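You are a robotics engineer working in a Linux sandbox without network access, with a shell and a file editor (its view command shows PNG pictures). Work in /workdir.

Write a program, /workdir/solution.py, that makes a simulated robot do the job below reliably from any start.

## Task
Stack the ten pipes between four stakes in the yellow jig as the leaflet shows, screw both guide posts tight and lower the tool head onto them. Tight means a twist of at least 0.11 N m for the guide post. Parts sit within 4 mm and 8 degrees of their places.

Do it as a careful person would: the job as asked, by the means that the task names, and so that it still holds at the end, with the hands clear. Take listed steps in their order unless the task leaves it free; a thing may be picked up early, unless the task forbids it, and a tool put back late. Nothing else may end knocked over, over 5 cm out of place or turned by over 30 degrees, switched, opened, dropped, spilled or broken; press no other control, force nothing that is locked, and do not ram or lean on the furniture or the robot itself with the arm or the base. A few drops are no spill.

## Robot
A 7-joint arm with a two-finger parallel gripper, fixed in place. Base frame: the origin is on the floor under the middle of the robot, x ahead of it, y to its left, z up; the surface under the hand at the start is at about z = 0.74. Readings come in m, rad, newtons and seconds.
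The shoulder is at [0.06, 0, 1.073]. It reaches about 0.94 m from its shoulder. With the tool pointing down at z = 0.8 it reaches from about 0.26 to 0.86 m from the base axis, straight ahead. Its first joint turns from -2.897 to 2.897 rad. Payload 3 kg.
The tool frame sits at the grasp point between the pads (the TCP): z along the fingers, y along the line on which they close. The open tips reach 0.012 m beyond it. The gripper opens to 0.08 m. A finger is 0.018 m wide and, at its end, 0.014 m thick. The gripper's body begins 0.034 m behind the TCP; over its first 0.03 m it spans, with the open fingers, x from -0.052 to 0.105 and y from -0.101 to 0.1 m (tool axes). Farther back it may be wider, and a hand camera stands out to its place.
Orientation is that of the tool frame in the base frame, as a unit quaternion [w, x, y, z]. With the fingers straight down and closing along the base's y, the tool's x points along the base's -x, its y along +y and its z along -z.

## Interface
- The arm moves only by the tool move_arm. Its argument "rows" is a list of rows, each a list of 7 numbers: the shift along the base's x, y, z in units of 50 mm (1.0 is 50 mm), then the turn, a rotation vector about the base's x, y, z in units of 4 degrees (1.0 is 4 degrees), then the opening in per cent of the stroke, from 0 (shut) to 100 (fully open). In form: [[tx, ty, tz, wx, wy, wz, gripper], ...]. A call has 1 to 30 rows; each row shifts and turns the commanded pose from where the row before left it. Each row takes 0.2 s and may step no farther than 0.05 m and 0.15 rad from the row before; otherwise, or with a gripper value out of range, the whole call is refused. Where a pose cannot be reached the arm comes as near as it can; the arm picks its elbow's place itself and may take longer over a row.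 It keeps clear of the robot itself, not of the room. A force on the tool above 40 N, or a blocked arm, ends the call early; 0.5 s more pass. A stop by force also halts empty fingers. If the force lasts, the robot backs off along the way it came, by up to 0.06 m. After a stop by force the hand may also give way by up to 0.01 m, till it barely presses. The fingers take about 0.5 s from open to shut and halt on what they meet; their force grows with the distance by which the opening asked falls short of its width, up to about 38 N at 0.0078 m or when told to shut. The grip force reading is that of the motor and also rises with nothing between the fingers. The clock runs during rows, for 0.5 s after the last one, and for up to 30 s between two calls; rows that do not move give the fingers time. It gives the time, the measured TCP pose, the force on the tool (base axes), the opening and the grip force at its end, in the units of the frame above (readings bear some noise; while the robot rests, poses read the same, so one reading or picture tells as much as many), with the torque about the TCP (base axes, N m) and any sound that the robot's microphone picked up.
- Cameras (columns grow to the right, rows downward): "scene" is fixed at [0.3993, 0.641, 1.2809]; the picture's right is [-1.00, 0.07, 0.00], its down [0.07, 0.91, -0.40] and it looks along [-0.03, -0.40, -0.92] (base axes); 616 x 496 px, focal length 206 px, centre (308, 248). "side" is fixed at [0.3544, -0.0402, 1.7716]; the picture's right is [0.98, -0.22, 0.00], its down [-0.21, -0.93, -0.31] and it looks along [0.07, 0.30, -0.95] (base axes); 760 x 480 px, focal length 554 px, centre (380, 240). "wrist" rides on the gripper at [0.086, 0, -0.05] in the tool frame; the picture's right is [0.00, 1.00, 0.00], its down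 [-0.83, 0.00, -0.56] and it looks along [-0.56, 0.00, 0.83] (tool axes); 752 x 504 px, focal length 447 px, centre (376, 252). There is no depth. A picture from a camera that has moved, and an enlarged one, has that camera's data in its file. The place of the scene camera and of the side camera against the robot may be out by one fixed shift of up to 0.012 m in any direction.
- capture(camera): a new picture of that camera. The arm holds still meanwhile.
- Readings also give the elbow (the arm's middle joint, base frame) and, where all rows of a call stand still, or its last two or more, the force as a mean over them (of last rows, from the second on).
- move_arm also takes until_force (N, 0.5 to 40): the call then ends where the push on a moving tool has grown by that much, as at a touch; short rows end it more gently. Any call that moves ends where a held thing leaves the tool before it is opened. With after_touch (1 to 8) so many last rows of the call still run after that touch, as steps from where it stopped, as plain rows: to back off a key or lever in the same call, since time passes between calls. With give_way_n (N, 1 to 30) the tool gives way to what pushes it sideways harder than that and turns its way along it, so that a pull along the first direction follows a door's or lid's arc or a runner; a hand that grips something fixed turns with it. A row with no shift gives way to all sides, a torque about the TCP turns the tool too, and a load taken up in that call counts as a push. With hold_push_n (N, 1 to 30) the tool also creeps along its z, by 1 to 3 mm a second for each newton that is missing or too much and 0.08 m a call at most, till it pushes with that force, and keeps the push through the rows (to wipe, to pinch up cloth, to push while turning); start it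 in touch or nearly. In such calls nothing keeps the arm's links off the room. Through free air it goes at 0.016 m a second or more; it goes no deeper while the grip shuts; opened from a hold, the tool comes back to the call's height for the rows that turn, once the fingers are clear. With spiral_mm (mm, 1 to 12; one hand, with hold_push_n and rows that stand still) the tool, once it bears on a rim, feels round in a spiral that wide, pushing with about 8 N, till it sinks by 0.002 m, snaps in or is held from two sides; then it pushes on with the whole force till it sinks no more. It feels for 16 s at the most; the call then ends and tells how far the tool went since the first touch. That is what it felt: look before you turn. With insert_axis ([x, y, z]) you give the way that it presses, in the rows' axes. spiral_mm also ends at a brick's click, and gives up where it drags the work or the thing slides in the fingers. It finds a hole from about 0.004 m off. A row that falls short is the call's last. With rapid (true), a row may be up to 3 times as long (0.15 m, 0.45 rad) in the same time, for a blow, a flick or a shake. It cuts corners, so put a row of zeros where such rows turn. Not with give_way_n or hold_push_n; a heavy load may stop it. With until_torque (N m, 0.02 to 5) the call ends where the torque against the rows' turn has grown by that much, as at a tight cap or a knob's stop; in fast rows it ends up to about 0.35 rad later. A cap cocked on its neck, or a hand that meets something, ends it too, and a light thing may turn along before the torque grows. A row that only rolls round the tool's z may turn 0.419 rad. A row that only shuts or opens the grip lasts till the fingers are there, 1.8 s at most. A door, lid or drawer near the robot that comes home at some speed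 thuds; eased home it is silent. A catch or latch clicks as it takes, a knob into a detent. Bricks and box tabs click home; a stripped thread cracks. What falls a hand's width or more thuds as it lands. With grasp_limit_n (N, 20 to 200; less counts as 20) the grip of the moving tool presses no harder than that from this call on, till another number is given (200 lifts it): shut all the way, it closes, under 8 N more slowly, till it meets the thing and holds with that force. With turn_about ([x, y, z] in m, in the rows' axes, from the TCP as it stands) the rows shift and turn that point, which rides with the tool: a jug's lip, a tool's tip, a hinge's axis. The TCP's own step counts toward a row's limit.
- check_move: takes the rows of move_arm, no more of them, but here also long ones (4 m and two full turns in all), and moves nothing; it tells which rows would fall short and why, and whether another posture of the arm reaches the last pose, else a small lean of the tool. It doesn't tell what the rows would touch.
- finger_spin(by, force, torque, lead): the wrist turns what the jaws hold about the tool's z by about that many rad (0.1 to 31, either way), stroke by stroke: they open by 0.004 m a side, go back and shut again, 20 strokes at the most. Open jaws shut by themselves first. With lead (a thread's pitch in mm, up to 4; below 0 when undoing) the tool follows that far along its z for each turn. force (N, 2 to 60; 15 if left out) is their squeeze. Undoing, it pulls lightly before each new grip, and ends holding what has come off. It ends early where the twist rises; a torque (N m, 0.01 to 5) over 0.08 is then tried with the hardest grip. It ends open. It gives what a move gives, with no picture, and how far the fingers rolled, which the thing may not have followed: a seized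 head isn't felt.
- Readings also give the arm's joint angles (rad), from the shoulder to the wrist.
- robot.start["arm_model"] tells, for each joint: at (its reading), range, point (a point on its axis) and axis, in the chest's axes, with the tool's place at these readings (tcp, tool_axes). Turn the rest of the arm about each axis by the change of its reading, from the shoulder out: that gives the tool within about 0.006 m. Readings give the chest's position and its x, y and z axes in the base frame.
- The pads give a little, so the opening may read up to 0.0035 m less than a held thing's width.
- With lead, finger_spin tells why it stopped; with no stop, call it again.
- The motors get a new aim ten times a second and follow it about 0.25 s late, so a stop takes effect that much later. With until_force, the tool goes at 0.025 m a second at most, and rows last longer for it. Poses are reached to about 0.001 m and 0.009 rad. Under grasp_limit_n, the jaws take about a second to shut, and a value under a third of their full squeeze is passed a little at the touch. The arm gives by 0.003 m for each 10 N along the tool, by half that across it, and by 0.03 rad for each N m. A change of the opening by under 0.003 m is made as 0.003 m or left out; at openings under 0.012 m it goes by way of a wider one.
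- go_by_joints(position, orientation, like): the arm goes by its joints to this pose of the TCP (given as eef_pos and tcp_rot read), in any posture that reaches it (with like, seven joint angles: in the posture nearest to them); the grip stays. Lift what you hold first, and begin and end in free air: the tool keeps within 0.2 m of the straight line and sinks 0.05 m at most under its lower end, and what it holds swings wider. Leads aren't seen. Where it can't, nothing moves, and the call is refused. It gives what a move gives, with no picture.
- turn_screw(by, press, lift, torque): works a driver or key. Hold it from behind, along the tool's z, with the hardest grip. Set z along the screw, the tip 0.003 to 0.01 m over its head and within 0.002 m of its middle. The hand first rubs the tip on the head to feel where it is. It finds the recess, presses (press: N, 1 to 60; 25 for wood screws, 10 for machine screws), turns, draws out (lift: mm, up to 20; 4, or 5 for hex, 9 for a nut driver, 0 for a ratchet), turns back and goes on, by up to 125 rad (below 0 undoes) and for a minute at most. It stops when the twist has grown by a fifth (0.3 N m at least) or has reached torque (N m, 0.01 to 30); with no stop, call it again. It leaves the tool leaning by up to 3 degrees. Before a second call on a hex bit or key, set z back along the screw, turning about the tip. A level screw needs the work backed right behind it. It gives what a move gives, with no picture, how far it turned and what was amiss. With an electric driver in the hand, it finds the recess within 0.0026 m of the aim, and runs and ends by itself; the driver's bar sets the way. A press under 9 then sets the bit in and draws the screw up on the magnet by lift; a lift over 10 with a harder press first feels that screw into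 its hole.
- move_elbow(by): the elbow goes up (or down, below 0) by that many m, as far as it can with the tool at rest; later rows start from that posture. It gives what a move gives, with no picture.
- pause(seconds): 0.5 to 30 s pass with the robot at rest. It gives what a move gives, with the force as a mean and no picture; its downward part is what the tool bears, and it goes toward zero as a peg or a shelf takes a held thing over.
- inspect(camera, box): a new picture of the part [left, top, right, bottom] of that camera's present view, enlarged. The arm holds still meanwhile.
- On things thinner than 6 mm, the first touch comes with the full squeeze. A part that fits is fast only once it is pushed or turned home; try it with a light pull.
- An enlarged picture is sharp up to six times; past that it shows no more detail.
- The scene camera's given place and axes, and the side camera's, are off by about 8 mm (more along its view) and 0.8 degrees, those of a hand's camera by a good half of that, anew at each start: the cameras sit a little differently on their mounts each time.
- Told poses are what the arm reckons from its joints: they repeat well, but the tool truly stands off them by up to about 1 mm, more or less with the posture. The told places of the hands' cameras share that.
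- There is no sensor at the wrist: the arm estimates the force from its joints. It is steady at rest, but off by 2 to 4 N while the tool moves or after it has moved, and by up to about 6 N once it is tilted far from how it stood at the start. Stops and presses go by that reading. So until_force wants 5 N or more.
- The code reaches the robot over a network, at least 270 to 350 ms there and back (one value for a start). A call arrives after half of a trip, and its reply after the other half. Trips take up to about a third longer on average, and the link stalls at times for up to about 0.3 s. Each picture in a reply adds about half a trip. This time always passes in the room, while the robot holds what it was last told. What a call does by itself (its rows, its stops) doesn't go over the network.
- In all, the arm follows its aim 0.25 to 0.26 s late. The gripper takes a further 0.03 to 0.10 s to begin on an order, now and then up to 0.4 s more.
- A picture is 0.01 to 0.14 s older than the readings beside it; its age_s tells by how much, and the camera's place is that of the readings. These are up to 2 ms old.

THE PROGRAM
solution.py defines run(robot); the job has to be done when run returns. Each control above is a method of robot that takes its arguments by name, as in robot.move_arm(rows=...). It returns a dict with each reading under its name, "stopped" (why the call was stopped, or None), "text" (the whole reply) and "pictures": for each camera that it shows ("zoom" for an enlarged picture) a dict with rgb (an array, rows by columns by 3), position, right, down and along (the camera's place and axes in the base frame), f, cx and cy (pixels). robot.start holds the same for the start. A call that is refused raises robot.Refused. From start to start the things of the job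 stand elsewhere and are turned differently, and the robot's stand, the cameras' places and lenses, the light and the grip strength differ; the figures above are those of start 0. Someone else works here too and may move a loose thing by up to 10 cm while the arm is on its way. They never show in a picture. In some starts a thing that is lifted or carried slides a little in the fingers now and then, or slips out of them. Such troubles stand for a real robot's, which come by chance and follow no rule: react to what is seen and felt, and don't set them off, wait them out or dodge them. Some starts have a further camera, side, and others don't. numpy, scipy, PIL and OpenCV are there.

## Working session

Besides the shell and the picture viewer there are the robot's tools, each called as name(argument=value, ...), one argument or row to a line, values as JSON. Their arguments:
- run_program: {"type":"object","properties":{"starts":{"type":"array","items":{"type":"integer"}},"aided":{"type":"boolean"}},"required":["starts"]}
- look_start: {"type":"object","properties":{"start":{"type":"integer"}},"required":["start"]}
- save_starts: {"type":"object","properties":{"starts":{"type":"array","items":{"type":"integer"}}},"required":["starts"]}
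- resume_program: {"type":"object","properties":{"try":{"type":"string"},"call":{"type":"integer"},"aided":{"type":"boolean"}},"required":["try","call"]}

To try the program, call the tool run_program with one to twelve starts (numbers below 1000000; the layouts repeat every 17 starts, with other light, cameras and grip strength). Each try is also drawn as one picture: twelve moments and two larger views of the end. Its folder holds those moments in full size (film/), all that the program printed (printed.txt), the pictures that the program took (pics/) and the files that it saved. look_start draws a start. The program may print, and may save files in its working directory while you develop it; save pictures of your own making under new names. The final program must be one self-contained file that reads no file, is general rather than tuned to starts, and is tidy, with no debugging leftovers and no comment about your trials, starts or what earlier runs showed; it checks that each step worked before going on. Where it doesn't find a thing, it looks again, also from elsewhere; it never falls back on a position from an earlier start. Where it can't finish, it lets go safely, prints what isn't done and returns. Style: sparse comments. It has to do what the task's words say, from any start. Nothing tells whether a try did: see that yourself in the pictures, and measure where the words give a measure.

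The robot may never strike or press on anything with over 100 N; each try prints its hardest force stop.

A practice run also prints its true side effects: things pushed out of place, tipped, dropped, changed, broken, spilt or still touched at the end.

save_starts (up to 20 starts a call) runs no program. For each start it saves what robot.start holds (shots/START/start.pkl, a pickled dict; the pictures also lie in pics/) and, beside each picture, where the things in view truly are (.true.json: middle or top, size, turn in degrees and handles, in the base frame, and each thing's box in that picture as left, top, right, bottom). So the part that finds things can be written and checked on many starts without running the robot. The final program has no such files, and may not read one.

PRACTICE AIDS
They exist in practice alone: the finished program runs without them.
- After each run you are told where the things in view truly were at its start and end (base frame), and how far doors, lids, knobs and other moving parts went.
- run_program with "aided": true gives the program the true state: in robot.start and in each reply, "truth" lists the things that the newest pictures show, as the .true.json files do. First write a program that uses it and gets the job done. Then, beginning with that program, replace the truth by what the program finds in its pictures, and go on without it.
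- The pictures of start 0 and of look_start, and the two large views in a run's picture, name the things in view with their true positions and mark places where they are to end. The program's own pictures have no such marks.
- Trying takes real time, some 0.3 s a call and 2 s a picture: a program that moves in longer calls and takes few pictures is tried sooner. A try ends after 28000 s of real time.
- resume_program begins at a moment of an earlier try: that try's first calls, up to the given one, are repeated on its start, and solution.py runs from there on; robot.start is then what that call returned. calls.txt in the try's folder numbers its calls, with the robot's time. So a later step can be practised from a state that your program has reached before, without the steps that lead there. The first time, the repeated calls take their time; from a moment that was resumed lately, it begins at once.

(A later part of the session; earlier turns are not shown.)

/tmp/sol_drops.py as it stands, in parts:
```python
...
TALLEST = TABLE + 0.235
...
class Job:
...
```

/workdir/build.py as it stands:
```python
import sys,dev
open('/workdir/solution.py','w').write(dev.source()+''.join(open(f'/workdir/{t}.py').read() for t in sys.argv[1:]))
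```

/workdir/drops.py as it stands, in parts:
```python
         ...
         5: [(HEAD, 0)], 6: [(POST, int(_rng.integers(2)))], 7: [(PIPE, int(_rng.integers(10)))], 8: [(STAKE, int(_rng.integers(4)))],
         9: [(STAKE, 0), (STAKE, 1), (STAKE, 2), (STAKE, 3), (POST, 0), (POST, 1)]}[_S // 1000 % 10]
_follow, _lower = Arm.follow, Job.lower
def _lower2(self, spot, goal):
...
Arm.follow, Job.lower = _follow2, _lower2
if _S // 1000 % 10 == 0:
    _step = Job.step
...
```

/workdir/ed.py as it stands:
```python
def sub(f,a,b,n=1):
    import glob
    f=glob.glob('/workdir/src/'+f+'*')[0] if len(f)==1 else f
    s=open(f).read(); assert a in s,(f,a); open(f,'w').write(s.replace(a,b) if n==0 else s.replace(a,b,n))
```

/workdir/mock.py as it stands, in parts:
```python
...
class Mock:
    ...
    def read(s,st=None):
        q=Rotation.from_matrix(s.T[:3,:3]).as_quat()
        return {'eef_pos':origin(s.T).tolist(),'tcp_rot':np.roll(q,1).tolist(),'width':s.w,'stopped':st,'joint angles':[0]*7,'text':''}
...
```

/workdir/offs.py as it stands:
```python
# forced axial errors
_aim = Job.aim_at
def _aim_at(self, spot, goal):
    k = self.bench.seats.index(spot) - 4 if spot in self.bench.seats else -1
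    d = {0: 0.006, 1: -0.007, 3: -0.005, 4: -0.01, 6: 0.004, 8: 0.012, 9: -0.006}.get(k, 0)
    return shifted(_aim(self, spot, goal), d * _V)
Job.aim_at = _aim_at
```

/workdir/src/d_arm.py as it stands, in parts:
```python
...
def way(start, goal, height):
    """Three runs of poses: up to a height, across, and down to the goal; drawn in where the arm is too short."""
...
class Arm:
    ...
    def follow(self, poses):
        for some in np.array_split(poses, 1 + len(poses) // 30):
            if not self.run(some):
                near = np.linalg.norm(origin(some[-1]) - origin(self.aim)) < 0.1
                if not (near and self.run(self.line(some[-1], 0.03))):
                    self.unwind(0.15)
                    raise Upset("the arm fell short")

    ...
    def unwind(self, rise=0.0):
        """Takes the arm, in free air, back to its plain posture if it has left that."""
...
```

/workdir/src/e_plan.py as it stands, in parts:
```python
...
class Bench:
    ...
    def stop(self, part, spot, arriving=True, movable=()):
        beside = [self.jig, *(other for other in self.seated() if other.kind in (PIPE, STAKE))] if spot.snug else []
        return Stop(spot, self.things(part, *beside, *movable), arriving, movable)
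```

resume_program(
  try="041_start512",
  call=258,
)

```text
start 512: the program ran to its end; ended at 552 s after 8 calls; force stops 0; side effects: none; picture: runs/042_start512/film.png
truly, at the start (base frame, m): short pipe middle [0.133, 0.485, 0.771], turned 45.0 degrees; short pipe middle [0.504, 0.114, 0.771], turned 45.0 degrees; short pipe middle [0.176, 0.532, 0.771], turned 45.0 degrees; short pipe middle [0.545, 0.163, 0.771], turned 45.0 degrees; short pipe middle [0.218, 0.581, 0.771], turned 45.0 degrees; short pipe middle [0.591, 0.208, 0.771], turned 45.0 degrees; short pipe middle [0.266, 0.624, 0.771], turned 45.0 degrees; short pipe middle [0.634, 0.256, 0.771], turned 45.0 degrees; short pipe middle [0.309, 0.671, 0.771], turned 45.0 degrees; short pipe middle [0.686, 0.294, 0.771], turned 45.0 degrees; blue stake middle [0.066, 0.617, 0.783], turned -45.0 degrees; blue stake middle [0.104, 0.656, 0.783], turned -45.0 degrees; blue stake middle [0.143, 0.695, 0.783], turned -45.0 degrees; blue stake middle [0.182, 0.734, 0.783], turned -45.0 degrees; red tool head middle [0.276, 0.296, 0.783], turned -50.0 degrees; guide post middle [0.658, 0.078, 0.854], turned -45.0 degrees
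truly, at the end (base frame, m): short pipe middle [0.421, 0.379, 0.79], turned -45.0 degrees; short pipe middle [0.448, 0.351, 0.79], turned -45.0 degrees; short pipe middle [0.365, 0.433, 0.79], turned -45.0 degrees; short pipe middle [0.393, 0.407, 0.79], turned -45.0 degrees; short pipe middle [0.407, 0.393, 0.818], turned -45.0 degrees; short pipe middle [0.433, 0.364, 0.818], turned -45.0 degrees; short pipe middle [0.42, 0.378, 0.845], turned -45.0 degrees; short pipe middle [0.378, 0.419, 0.818], turned -45.0 degrees; short pipe middle [0.406, 0.391, 0.873], turned -45.0 degrees; short pipe middle [0.393, 0.405, 0.845], turned -45.0 degrees; blue stake middle [0.497, 0.366, 0.789], turned -45.0 degrees; blue stake middle [0.38, 0.483, 0.789], turned -30.0 degrees; blue stake middle [0.434, 0.302, 0.789], turned -45.0 degrees; blue stake middle [0.316, 0.419, 0.789], turned -60.0 degrees; red tool head middle [0.276, 0.296, 0.783], turned -50.0 degrees; guide post middle [0.658, 0.078, 0.854], turned -45.0 degrees
start [2.12, -0.1, -1.27, 2.38, -0.13, 0.79, 0.16] [0.3858, 0.3694, 0.9725] [0.131, 0.035, 1.39] 539.6 
elbow up [2.12, -0.1, -1.27, 2.38, -0.13, 0.79, 0.16] [0.3858, 0.3695, 0.9724] [0.131, 0.035, 1.39] 540.9 
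time: 540.9
eef_pos: [0.3858, 0.3695, 0.9724]
tcp_rot: [0.001, -0.384, 0.923, 0.001]
contact_force: [-0.4, 2.5, -0.2]
ft_torque: [-0.48, 0.08, 0.09]
width: 0.038
gripper_force: 0.1
joint angles: [2.124, -0.099, -1.274, 2.381, -0.134, 0.791, 0.157]
elbow: [0.131, 0.035, 1.39]
out of reach, approached as far as the arm can: row 1
chest position: [-0.0, -0.0001, 1.073]
chest axes: [[1.0, 0.0, 0.0], [0.0, 1.0, 0.0], [0.0, 0.0, 1.0]]
again [2.12, -0.1, -1.27, 2.38, -0.13, 0.79, 0.16] [0.3858, 0.3695, 0.9725] [0.131, 0.035, 1.39] 542.1 
leg 0 [2.03, -0.23, -1.16, 2.34, -0.26, 0.91, 0.26] [0.3861, 0.3693, 1.0109] [0.145, -0.002, 1.388] 543.5 
leg 1 [2.07, -0.16, -1.34, 2.28, -0.19, 0.91, 0.07] [0.4445, 0.337, 1.0109] [0.145, 0.011, 1.388] 545.4 
leg 1 [2.34, -0.3, -1.86, 2.11, -0.35, 0.97, -0.12] [0.5672, 0.2303, 1.0097] [0.198, -0.029, 1.368] 547.3 
leg 1 [2.31, -0.4, -2.0, 1.98, -0.43, 1.03, -0.29] [0.6364, 0.1257, 1.0098] [0.22, -0.066, 1.35] 549.1 
leg 1 [2.27, -0.45, -2.03, 1.92, -0.47, 1.05, -0.35] [0.6577, 0.0784, 1.01] [0.226, -0.083, 1.341] 550.7 
leg 2 [2.28, -0.47, -2.04, 1.92, -0.48, 1.05, -0.35] [0.658, 0.0783, 1.0023] [0.23, -0.085, 1.339] 551.8
```

```bash
cd /workdir && cat > /tmp/e3.py <<'EOF'
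from ed import sub
sub('f', '''        """Goes up, across at the lowest clear height, and down to the goal."""
''', '''        """Goes up, across at the lowest clear height, and down to the goal."""
        # An upper arm that has rolled this far would soon run the shoulder into its stop.
        if abs(self.arm.reading["joint angles"][2]) > 1:
            self.arm.follow(way(self.arm.aim, goal, TALLEST + 0.25)[0])
            self.arm.unwind()
''')
EOF
PYTHONPATH=/workdir python /tmp/e3.py; python build.py tail; sed -n 1,200p src/c_vision.py | head -0; grep -n "def \|^class " src/c_vision.py
```

```text
6:def ramp(value, low, high):
10:def tints(rgb):
25:class Camera:
28:    def __init__(self):
32:class View:
33:    def __init__(self, picture, camera, rows=None):
43:    def pose(self):
46:    def pixels(self, points):
50:    def shows(self, pixels, margin=2):
53:    def on_level(self, pixels, z):
58:    def colours(self, pixels):
61:    def matches(self, pixels, tint):
66:def in_sight(view, thing, others):
77:def agreement(views, shape, poses, reach, picks=None):
100:def settle(views, thing, sigma, frame, widest=0.005):
112:def edge_offsets(view, shape, T, reach, keep):
130:def align(views, thing, sigma, frame, others=(), reaches=(6, 4, 3, 2), calibrate=False):
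158:def spread(shift, turn):
162:def grounded(part, others):
172:def socket_of(part):
176:def askew(T):
181:def fit_at(views, kind, seed, others):
207:def clues(views, kind, points, known):
227:def search(views, kind, wanted, frame, others):
250:def find_mouth(view, pipe, aside, up):
264:def find_in_hand(view, part, tool, width):
266:    def pinched(poses):
284:def find_jig(views):
305:def balance(view, jig):
315:def find_leaflet(views, frame):
```

run_program(
  starts=[512,407,402,410],
  aided=true,
)

```text
start 512: the program ran to its end; ended at 908 s after 346 calls; force stops 0; side effects: none; picture: runs/043_start512/film.png
truly, at the start (base frame, m): short pipe middle [0.133, 0.485, 0.771], turned 45.0 degrees; short pipe middle [0.504, 0.114, 0.771], turned 45.0 degrees; short pipe middle [0.176, 0.532, 0.771], turned 45.0 degrees; short pipe middle [0.545, 0.163, 0.771], turned 45.0 degrees; short pipe middle [0.218, 0.581, 0.771], turned 45.0 degrees; short pipe middle [0.591, 0.208, 0.771], turned 45.0 degrees; short pipe middle [0.266, 0.624, 0.771], turned 45.0 degrees; short pipe middle [0.634, 0.256, 0.771], turned 45.0 degrees; short pipe middle [0.309, 0.671, 0.771], turned 45.0 degrees; short pipe middle [0.686, 0.294, 0.771], turned 45.0 degrees; blue stake middle [0.066, 0.617, 0.783], turned -45.0 degrees; blue stake middle [0.104, 0.656, 0.783], turned -45.0 degrees; blue stake middle [0.143, 0.695, 0.783], turned -45.0 degrees; blue stake middle [0.182, 0.734, 0.783], turned -45.0 degrees; red tool head middle [0.276, 0.296, 0.783], turned -50.0 degrees; guide post middle [0.658, 0.078, 0.854], turned -45.0 degrees
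truly, at the end (base frame, m): short pipe middle [0.42, 0.378, 0.79], turned -45.0 degrees; short pipe middle [0.448, 0.351, 0.79], turned -45.0 degrees; short pipe middle [0.365, 0.433, 0.79], turned -45.0 degrees; short pipe middle [0.393, 0.406, 0.79], turned -45.0 degrees; short pipe middle [0.407, 0.392, 0.818], turned -45.0 degrees; short pipe middle [0.434, 0.365, 0.818], turned -45.0 degrees; short pipe middle [0.42, 0.378, 0.845], turned -45.0 degrees; short pipe middle [0.379, 0.419, 0.818], turned -45.0 degrees; short pipe middle [0.407, 0.392, 0.872], turned -45.0 degrees; short pipe middle [0.392, 0.405, 0.845], turned -45.0 degrees; blue stake middle [0.497, 0.366, 0.789], turned -45.0 degrees; blue stake middle [0.38, 0.483, 0.789], turned -30.0 degrees; blue stake middle [0.434, 0.302, 0.789], turned -45.0 degrees; blue stake middle [0.316, 0.419, 0.789], turned -60.0 degrees; red tool head middle [0.406, 0.392, 0.94], turned -45.0 degrees; guide post middle [0.319, 0.48, 0.862], turned 15.0 degrees
['Done: the stack is built, the posts are tight, the', '10 pipe 1.9 4 stake 0.7 1 head 1.2 1 post 0.5'] [1.9 1.1 0.6]

start 407: the program ran to its end; ended at 907 s after 345 calls; force stops 0; side effects: none; picture: runs/043_start407/film.png
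truly, at the start (base frame, m): short pipe middle [0.204, 0.485, 0.771], turned 45.0 degrees; short pipe middle [0.574, 0.114, 0.771], turned 45.0 degrees; short pipe middle [0.247, 0.532, 0.771], turned 45.0 degrees; short pipe middle [0.616, 0.163, 0.771], turned 45.0 degrees; short pipe middle [0.289, 0.581, 0.771], turned 45.0 degrees; short pipe middle [0.662, 0.208, 0.771], turned 45.0 degrees; short pipe middle [0.337, 0.624, 0.771], turned 45.0 degrees; short pipe middle [0.705, 0.256, 0.771], turned 45.0 degrees; short pipe middle [0.379, 0.671, 0.771], turned 45.0 degrees; short pipe middle [0.757, 0.294, 0.771], turned 45.0 degrees; blue stake middle [0.136, 0.617, 0.783], turned -45.0 degrees; blue stake middle [0.175, 0.656, 0.783], turned -45.0 degrees; blue stake middle [0.214, 0.695, 0.783], turned -45.0 degrees; blue stake middle [0.253, 0.734, 0.783], turned -45.0 degrees; red tool head middle [0.404, 0.312, 0.783], turned 144.0 degrees; guide post middle [0.728, 0.078, 0.854], turned -45.0 degrees
truly, at the end (base frame, m): short pipe middle [0.518, 0.351, 0.791], turned -45.0 degrees; short pipe middle [0.491, 0.379, 0.79], turned -45.0 degrees; short pipe middle [0.465, 0.407, 0.79], turned -45.0 degrees; short pipe middle [0.436, 0.433, 0.79], turned -45.0 degrees; short pipe middle [0.505, 0.365, 0.818], turned -45.0 degrees; short pipe middle [0.477, 0.392, 0.818], turned -45.0 degrees; short pipe middle [0.45, 0.42, 0.818], turned -45.0 degrees; short pipe middle [0.491, 0.379, 0.845], turned -45.0 degrees; short pipe middle [0.464, 0.407, 0.845], turned -45.0 degrees; short pipe middle [0.478, 0.393, 0.873], turned -45.0 degrees; blue stake middle [0.568, 0.366, 0.789], turned -60.0 degrees; blue stake middle [0.45, 0.483, 0.789], turned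 -45.0 degrees; blue stake middle [0.504, 0.302, 0.789], turned -88.0 degrees; blue stake middle [0.387, 0.419, 0.789], turned -75.0 degrees; red tool head middle [0.477, 0.392, 0.94], turned 135.0 degrees; guide post middle [0.39, 0.48, 0.862], turned 15.0 degrees
['Done: the stack is built, the posts are tight, the', '10 pipe 1.8 4 stake 0.8 1 head 0.7 1 post 0.8'] [1.  0.8 0.9]

start 402: the program ran to its end; ended at 891 s after 345 calls; force stops 1, the hardest at 40 N; side effects: none; picture: runs/043_start402/film.png
truly, at the start (base frame, m): short pipe middle [0.204, 0.556, 0.771], turned 45.0 degrees; short pipe middle [0.574, 0.185, 0.771], turned 45.0 degrees; short pipe middle [0.247, 0.603, 0.771], turned 45.0 degrees; short pipe middle [0.616, 0.234, 0.771], turned 45.0 degrees; short pipe middle [0.289, 0.652, 0.771], turned 45.0 degrees; short pipe middle [0.662, 0.279, 0.771], turned 45.0 degrees; short pipe middle [0.337, 0.694, 0.771], turned 45.0 degrees; short pipe middle [0.705, 0.326, 0.771], turned 45.0 degrees; short pipe middle [0.38, 0.742, 0.771], turned 45.0 degrees; short pipe middle [0.757, 0.365, 0.771], turned 45.0 degrees; blue stake middle [0.136, 0.688, 0.783], turned -45.0 degrees; blue stake middle [0.175, 0.727, 0.783], turned -45.0 degrees; blue stake middle [0.214, 0.765, 0.783], turned -45.0 degrees; blue stake middle [0.253, 0.804, 0.783], turned -45.0 degrees; red tool head middle [0.381, 0.361, 0.783], turned -44.0 degrees; guide post middle [0.728, 0.148, 0.854], turned -45.0 degrees
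truly, at the end (base frame, m): short pipe middle [0.517, 0.421, 0.79], turned -45.0 degrees; short pipe middle [0.491, 0.449, 0.79], turned -45.0 degrees; short pipe middle [0.465, 0.478, 0.791], turned -45.0 degrees; short pipe middle [0.435, 0.503, 0.79], turned -45.0 degrees; short pipe middle [0.504, 0.435, 0.818], turned -45.0 degrees; short pipe middle [0.477, 0.462, 0.818], turned -45.0 degrees; short pipe middle [0.45, 0.491, 0.818], turned -45.0 degrees; short pipe middle [0.492, 0.45, 0.845], turned -45.0 degrees; short pipe middle [0.464, 0.477, 0.845], turned -45.0 degrees; short pipe middle [0.478, 0.463, 0.872], turned -45.0 degrees; blue stake middle [0.568, 0.436, 0.789], turned -59.0 degrees; blue stake middle [0.451, 0.554, 0.789], turned -30.0 degrees; blue stake middle [0.504, 0.372, 0.789], turned -106.0 degrees; blue stake middle [0.387, 0.49, 0.789], turned -15.0 degrees; red tool head middle [0.477, 0.463, 0.939], turned -45.0 degrees; guide post middle [0.39, 0.551, 0.862], turned 3.0 degrees
['Done: the stack is built, the posts are tight, the', '10 pipe 2.6 4 stake 1.2 1 head 1.1 1 post 1.0'] [1.6 0.7 0.4]

start 410: the program ran to its end; ended at 924 s after 348 calls; force stops 0; side effects: none; picture: runs/043_start410/film.png
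truly, at the start (base frame, m): short pipe middle [0.133, 0.485, 0.771], turned 45.0 degrees; short pipe middle [0.504, 0.114, 0.771], turned 45.0 degrees; short pipe middle [0.176, 0.532, 0.771], turned 45.0 degrees; short pipe middle [0.545, 0.163, 0.771], turned 45.0 degrees; short pipe middle [0.218, 0.581, 0.771], turned 45.0 degrees; short pipe middle [0.591, 0.208, 0.771], turned 45.0 degrees; short pipe middle [0.266, 0.624, 0.771], turned 45.0 degrees; short pipe middle [0.634, 0.256, 0.771], turned 45.0 degrees; short pipe middle [0.309, 0.671, 0.771], turned 45.0 degrees; short pipe middle [0.686, 0.294, 0.771], turned 45.0 degrees; blue stake middle [0.066, 0.617, 0.783], turned -45.0 degrees; blue stake middle [0.104, 0.656, 0.783], turned -45.0 degrees; blue stake middle [0.143, 0.695, 0.783], turned -45.0 degrees; blue stake middle [0.182, 0.734, 0.783], turned -45.0 degrees; red tool head middle [0.276, 0.296, 0.783], turned -50.0 degrees; guide post middle [0.658, 0.078, 0.854], turned -45.0 degrees
truly, at the end (base frame, m): short pipe middle [0.447, 0.351, 0.79], turned -45.0 degrees; short pipe middle [0.42, 0.378, 0.79], turned -45.0 degrees; short pipe middle [0.393, 0.406, 0.791], turned -45.0 degrees; short pipe middle [0.365, 0.432, 0.79], turned -45.0 degrees; short pipe middle [0.434, 0.365, 0.818], turned -45.0 degrees; short pipe middle [0.407, 0.393, 0.818], turned -45.0 degrees; short pipe middle [0.379, 0.419, 0.818], turned -45.0 degrees; short pipe middle [0.421, 0.379, 0.845], turned -45.0 degrees; short pipe middle [0.393, 0.406, 0.845], turned -45.0 degrees; short pipe middle [0.406, 0.392, 0.873], turned -45.0 degrees; blue stake middle [0.497, 0.366, 0.789], turned -45.0 degrees; blue stake middle [0.38, 0.483, 0.789],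 turned -30.0 degrees; blue stake middle [0.434, 0.302, 0.789], turned -42.0 degrees; blue stake middle [0.316, 0.419, 0.789], turned -61.0 degrees; red tool head middle [0.406, 0.392, 0.939], turned -45.0 degrees; guide post middle [0.319, 0.48, 0.862], turned 15.0 degrees
['Done: the stack is built, the posts are tight, the', '10 pipe 1.9 4 stake 0.7 1 head 1.5 1 post 0.5'] [1.9 1.1 0.7]
```

```bash
cd /workdir && grep -n -B8 -A8 "stops so far" runs/043_start402/log.txt | head -40 | cut -c1-330; grep "END\|STACK" runs/043_start402/log.txt | cut -c1-220
```

```text
180- 688.4    align guide post 1 pic 57 0.31 moved [-0.4 -1.2 -2.7] turn 0.0 err [-0.6 -0.8 -1.2]
181- 688.4 PLAN guide post 1 0 t 0.0 [400.  47. 180.] tilt 1 yaw 44 span 0.677 -> [124.  -0. 194.] tilt 0 yaw 38 span 0.544 g [ 0.   0.  39.5]
182- 695.5    align guide post 1 pic 58 0.40 moved [-1.7  1.3 -0. ] turn 0.0 err [523.3  44.2 -10.2]
183- 700.9    move_arm {'until_force': 7.5} z 0.9200 F [0.7, 0.1, -0.8] Tz 0.29 w 0.0287  
184- 700.9    feel short 0.6
185- 702.1    grip 0.0157 34.5 [0.22, 0.86, 0.1, 1.15, -0.1, 1.14, -0.72]
186- 708.0    inhand guide post pic 59 0.43 n 1 w 0.0157 moved [-1.7  1.9 -0.7] turn 0.2 err [245.7   0.7  54. ]
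187- 708.0    align jig/other 1 pic 59 0.54 moved [-0.1  0.4  0. ] turn 0.0 
188: 712.8    move_arm {'until_force': 7.5} z 0.9329 F [1.1, 1.3, -3.1] Tz 0.08 w 0.0157 stopped in row 11: the force on the tool passed its limit at 40 N (the readings are from after the stop) ['stops so far: 1, the hardest at 40 N']
189- 712.8    feel short 6.0
190- 717.5    align guide post 1 pic 60 0.41 moved [-0.6  0.5  2.6] turn 0.1 err [247.1  -1.2   4.2]
191- 717.5 TIGHTEN
192- 719.5    align guide post 1 pic 61 0.43 moved [ 0.1  0.3 -0.1] turn 0.0 err [247.3  -0.9   4.1]
193: 724.9    move_arm {'until_force': 7.5} z 0.9344 F [0.7, 0.5, 0.4] Tz 0.25 w 0.0275  ['stops so far: 1, the hardest at 40 N']
194- 724.9    feel short 0.8
195: 785.3    finger_spin {'by': 30, 'force': 30, 'torque': 0.135, 'lead': 1.5} z 0.9305 F [0.7, 0.5, -0.8] Tz 0.13 w 0.0255  ['stops so far: 1, the hardest at 40 N', 'fingers rolled: 18.151', 'strokes: 7']
196: 805.5    finger_spin {'by': 30, 'force': 30, 'torque': 0.135, 'lead': 1.5} z 0.9307 F [1.9, 0.2, 1.0] Tz 0.1 w 0.0255 the twist at the wrist rose to the torque asked for ['stops so far: 1, the hardest at 40 N', 'fingers rolled: 0.367', 'strokes: 2']
197: 816.7    finger_spin {'by': 1, 'force': 30, 'torque': 0.17, 'lead': 1.5} z 0.9308 F [3.0, 0.1, -0.9] Tz 0.12 w 0.0255 the twist at the wrist rose to the torque asked for ['stops so far: 1, the hardest at 40 N', 'fingers rolled: 0.035', 'strokes: 2']
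198: 828.0    finger_spin {'by': 1, 'force': 30, 'torque': 0.21, 'lead': 1.5} z 0.9310 F [2.4, 0.0, 0.3] Tz 0.12 w 0.0255 the twist at the wrist rose to the torque asked for ['stops so far: 1, the hardest at 40 N', 'fingers rolled: 0.017', 'strokes: 2']
199- 833.1    align guide post 1 pic 62 0.44 moved [-0.4  0.2 -1.3] turn 0.1 err [247.3  -1.4   0.3]
200- 833.1 PLAN tool head 1 0 t 0.0 [   4. -140.   70.] tilt 1 yaw -3 span 0.402 -> [ -0.  -0. 228.] tilt 0 yaw -3 span 0.545 g [0. 0. 6.]
201- 838.3    align tool head 1 pic 63 0.47 moved [ 0.2  0.7 -0. ] turn 0.5 err [-1.4  0.1 -0.7]
202: 843.8    move_arm {'until_force': 7.5} z 0.8098 F [0.3, -1.0, 0.9] Tz 0.17 w 0.08  ['stops so far: 1, the hardest at 40 N']
203- 843.8    feel short 0.6
204- 845.5    grip 0.06 35.1 [0.48, 0.35, 0.33, 2.43, -0.27, 0.41, 0.24]
205- 850.6    inhand tool head pic 64 0.43 n 1 w 0.06 moved [-0.4 -0.3 -0.8] turn 0.4 err [-0.6  0.8 -2.2]
206: 857.8    move_arm {'until_force': 7.5} z 0.9660 F [1.5, 0.3, -4.7] Tz 0.22 w 0.06 stopped in row 24: TOUCH ['stops so far: 1, the hardest at 40 N']
207- 857.8    feel short 5.7
208- 862.5    align tool head 1 pic 65 0.43 moved [-0.5 -0.2 -1.6] turn 0.0 err [-0.5 -0.2 -0.9]
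209- 879.2    align stake 3 pic 68 0.37 moved [ 0.6  1.1 -0.2] turn 0.0 err [-0.2  0.4 -0.1]
210- 879.2    align stake 3 pic 68 0.48 moved [-0.  -0.4 -0.7] turn 0.0 err [-0.6 -0.7 -0.2]
211- 879.2    align stake 3 pic 68 0.39 moved [ 0.4  0.5 -0.4] turn 0.2 err [ 0.  -0.8  0.1]
212- 879.2    align stake 3 pic 68 0.44 moved [ 0.6  0.8 -1.6] turn 0.2 err [ 0.3 -0.4 -0.6]
213- 879.2    align tool head 3 pic 68 0.57 moved [ 0.7 -0.2 -0.3] turn 0.3 err [ 0.2 -0.3 -1.2]
214- 885.7    mouth 1.00 moved [ 0.2 -1.2  0. ]
 885.7 STACK [-1.2 -0.2  2.2 -0.9 -0.9 -0.5  1.   0.6  0.6  0.3] err [['-0.2'], ['-0.3'], ['0.2'], ['1.'], ['-0.5'], ['0.3'], ['0.6'], ['-0.9'], ['0.1'], ['-0.4']] [   9. -194.  311.] tilt 16 yaw 0 span 0.325
 890.3 END short pipe [-0.3 -1.2  0. ] -45.0 3
 890.3 END short pipe [0.2 0.3 0. ] -45.0 11
 890.3 END short pipe [0.  2.4 1. ] -45.0 69
 890.3 END short pipe [-0.2 -1.2  0. ] -45.0 13
 890.3 END short pipe [-0.  -0.5  0.4] -45.0 5
 890.3 END short pipe [ 0.5 -0.5  0.4] -45.0 58
 890.3 END short pipe [-0.4  1.   0.4] -45.0 61
 890.3 END short pipe [ 0.2  1.7 -0.2] -45.0 5
 890.3 END short pipe [ 0.   1.  -0.2] -45.0 80
 890.3 END short pipe [ 0.5  1.  -0.8] -45.0 8
 890.3 END blue stake [0.2 0.5 0. ] -59.0 0
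 890.3 END blue stake [0.  1.2 0. ] -30.0 0
 890.3 END blue stake [ 0.2 -0.   0. ] -106.0 0
 890.3 END blue stake [0.  0.7 0. ] -15.0 0
 890.3 END red tool head [-0.2  0.3 -1. ] -45.0 1
 890.3 END guide post [0. 1. 0.] 3.0 0
```

```bash
cd /workdir && for f in runs/*/log.txt; do grep -H -m1 "passed its limit" $f | sed 's/log.txt//' | cut -c6-220; done | sed 's/the force on the tool passed its limit//; s/(the readings are from after the stop)//' | tail -30; ls runs/*/log.txt | wc -l
```

```text
017_start325/: 778.6    move_arm {'hold_push_n': 9, 'spiral_mm': 4, 'insert_axis': [0, 0, -1]} z 0.8959 F [2.6, -2.7, -3.6] Tz -0.03 w 0.0236 stopped in row 5:  at 40 N (the rea
018_start9010/:1136.6    move_arm {'until_force': 7.5} z 0.7549 F [0.3, -1.0, 4.6] Tz 0.01 w 0.011 stopped in row 1:  at 40 N  ['hardest pr
025_start10006/: 921.0    move_arm {'until_force': 7.5} z 0.7564 F [2.3, -3.2, 1.5] Tz 0.24 w 0.0241 stopped in row 4:  at 40 N  ['stops so
025_start10008/: 327.8    move_arm {} z 0.7772 F [-0.2, -0.9, 0.7] Tz 0.11 w 0.0112 stopped in row 15:  at 40 N  ['stops so far: 1, the har
029_start403/: 617.0    move_arm {'until_force': 7.5} z 0.9340 F [-0.6, 0.7, -2.9] Tz 0.14 w 0.0158 stopped in row 10:  at 40 N  ['stops so
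029_start412/: 558.6    move_arm {'until_force': 7.5} z 0.9341 F [-0.4, 1.0, -0.9] Tz -0.15 w 0.0158 stopped in row 10:  at 40 N  ['stops s
031_start5006/: 336.1    move_arm {} z 0.8027 F [-1.6, 2.3, 4.9] Tz 0.08 w 0.0388 stopped in row 1:  at 40 N  ['stops so far: 1, the hardes
043_start402/: 712.8    move_arm {'until_force': 7.5} z 0.9329 F [1.1, 1.3, -3.1] Tz 0.08 w 0.0157 stopped in row 11:  at 40 N  ['stops so 
174
```

```bash
cd /workdir && python - <<'EOF'
s=open('drops.py').read()
s=s.replace("}[_S // 1000 % 10]\n","}[_S // 1000 % 10] if _S < 20000 else []\n").replace("if _S // 1000 % 10 == 0:","if _S // 1000 == 10:")
open('drops.py','w').write(s)
s=open('offs.py').read()
s=s.replace("Job.aim_at = _aim_at","if _S >= 20000: Job.aim_at = _aim_at")
open('offs.py','w').write(s)
EOF
python build.py tail drops offs
```

```text
(no output)
```

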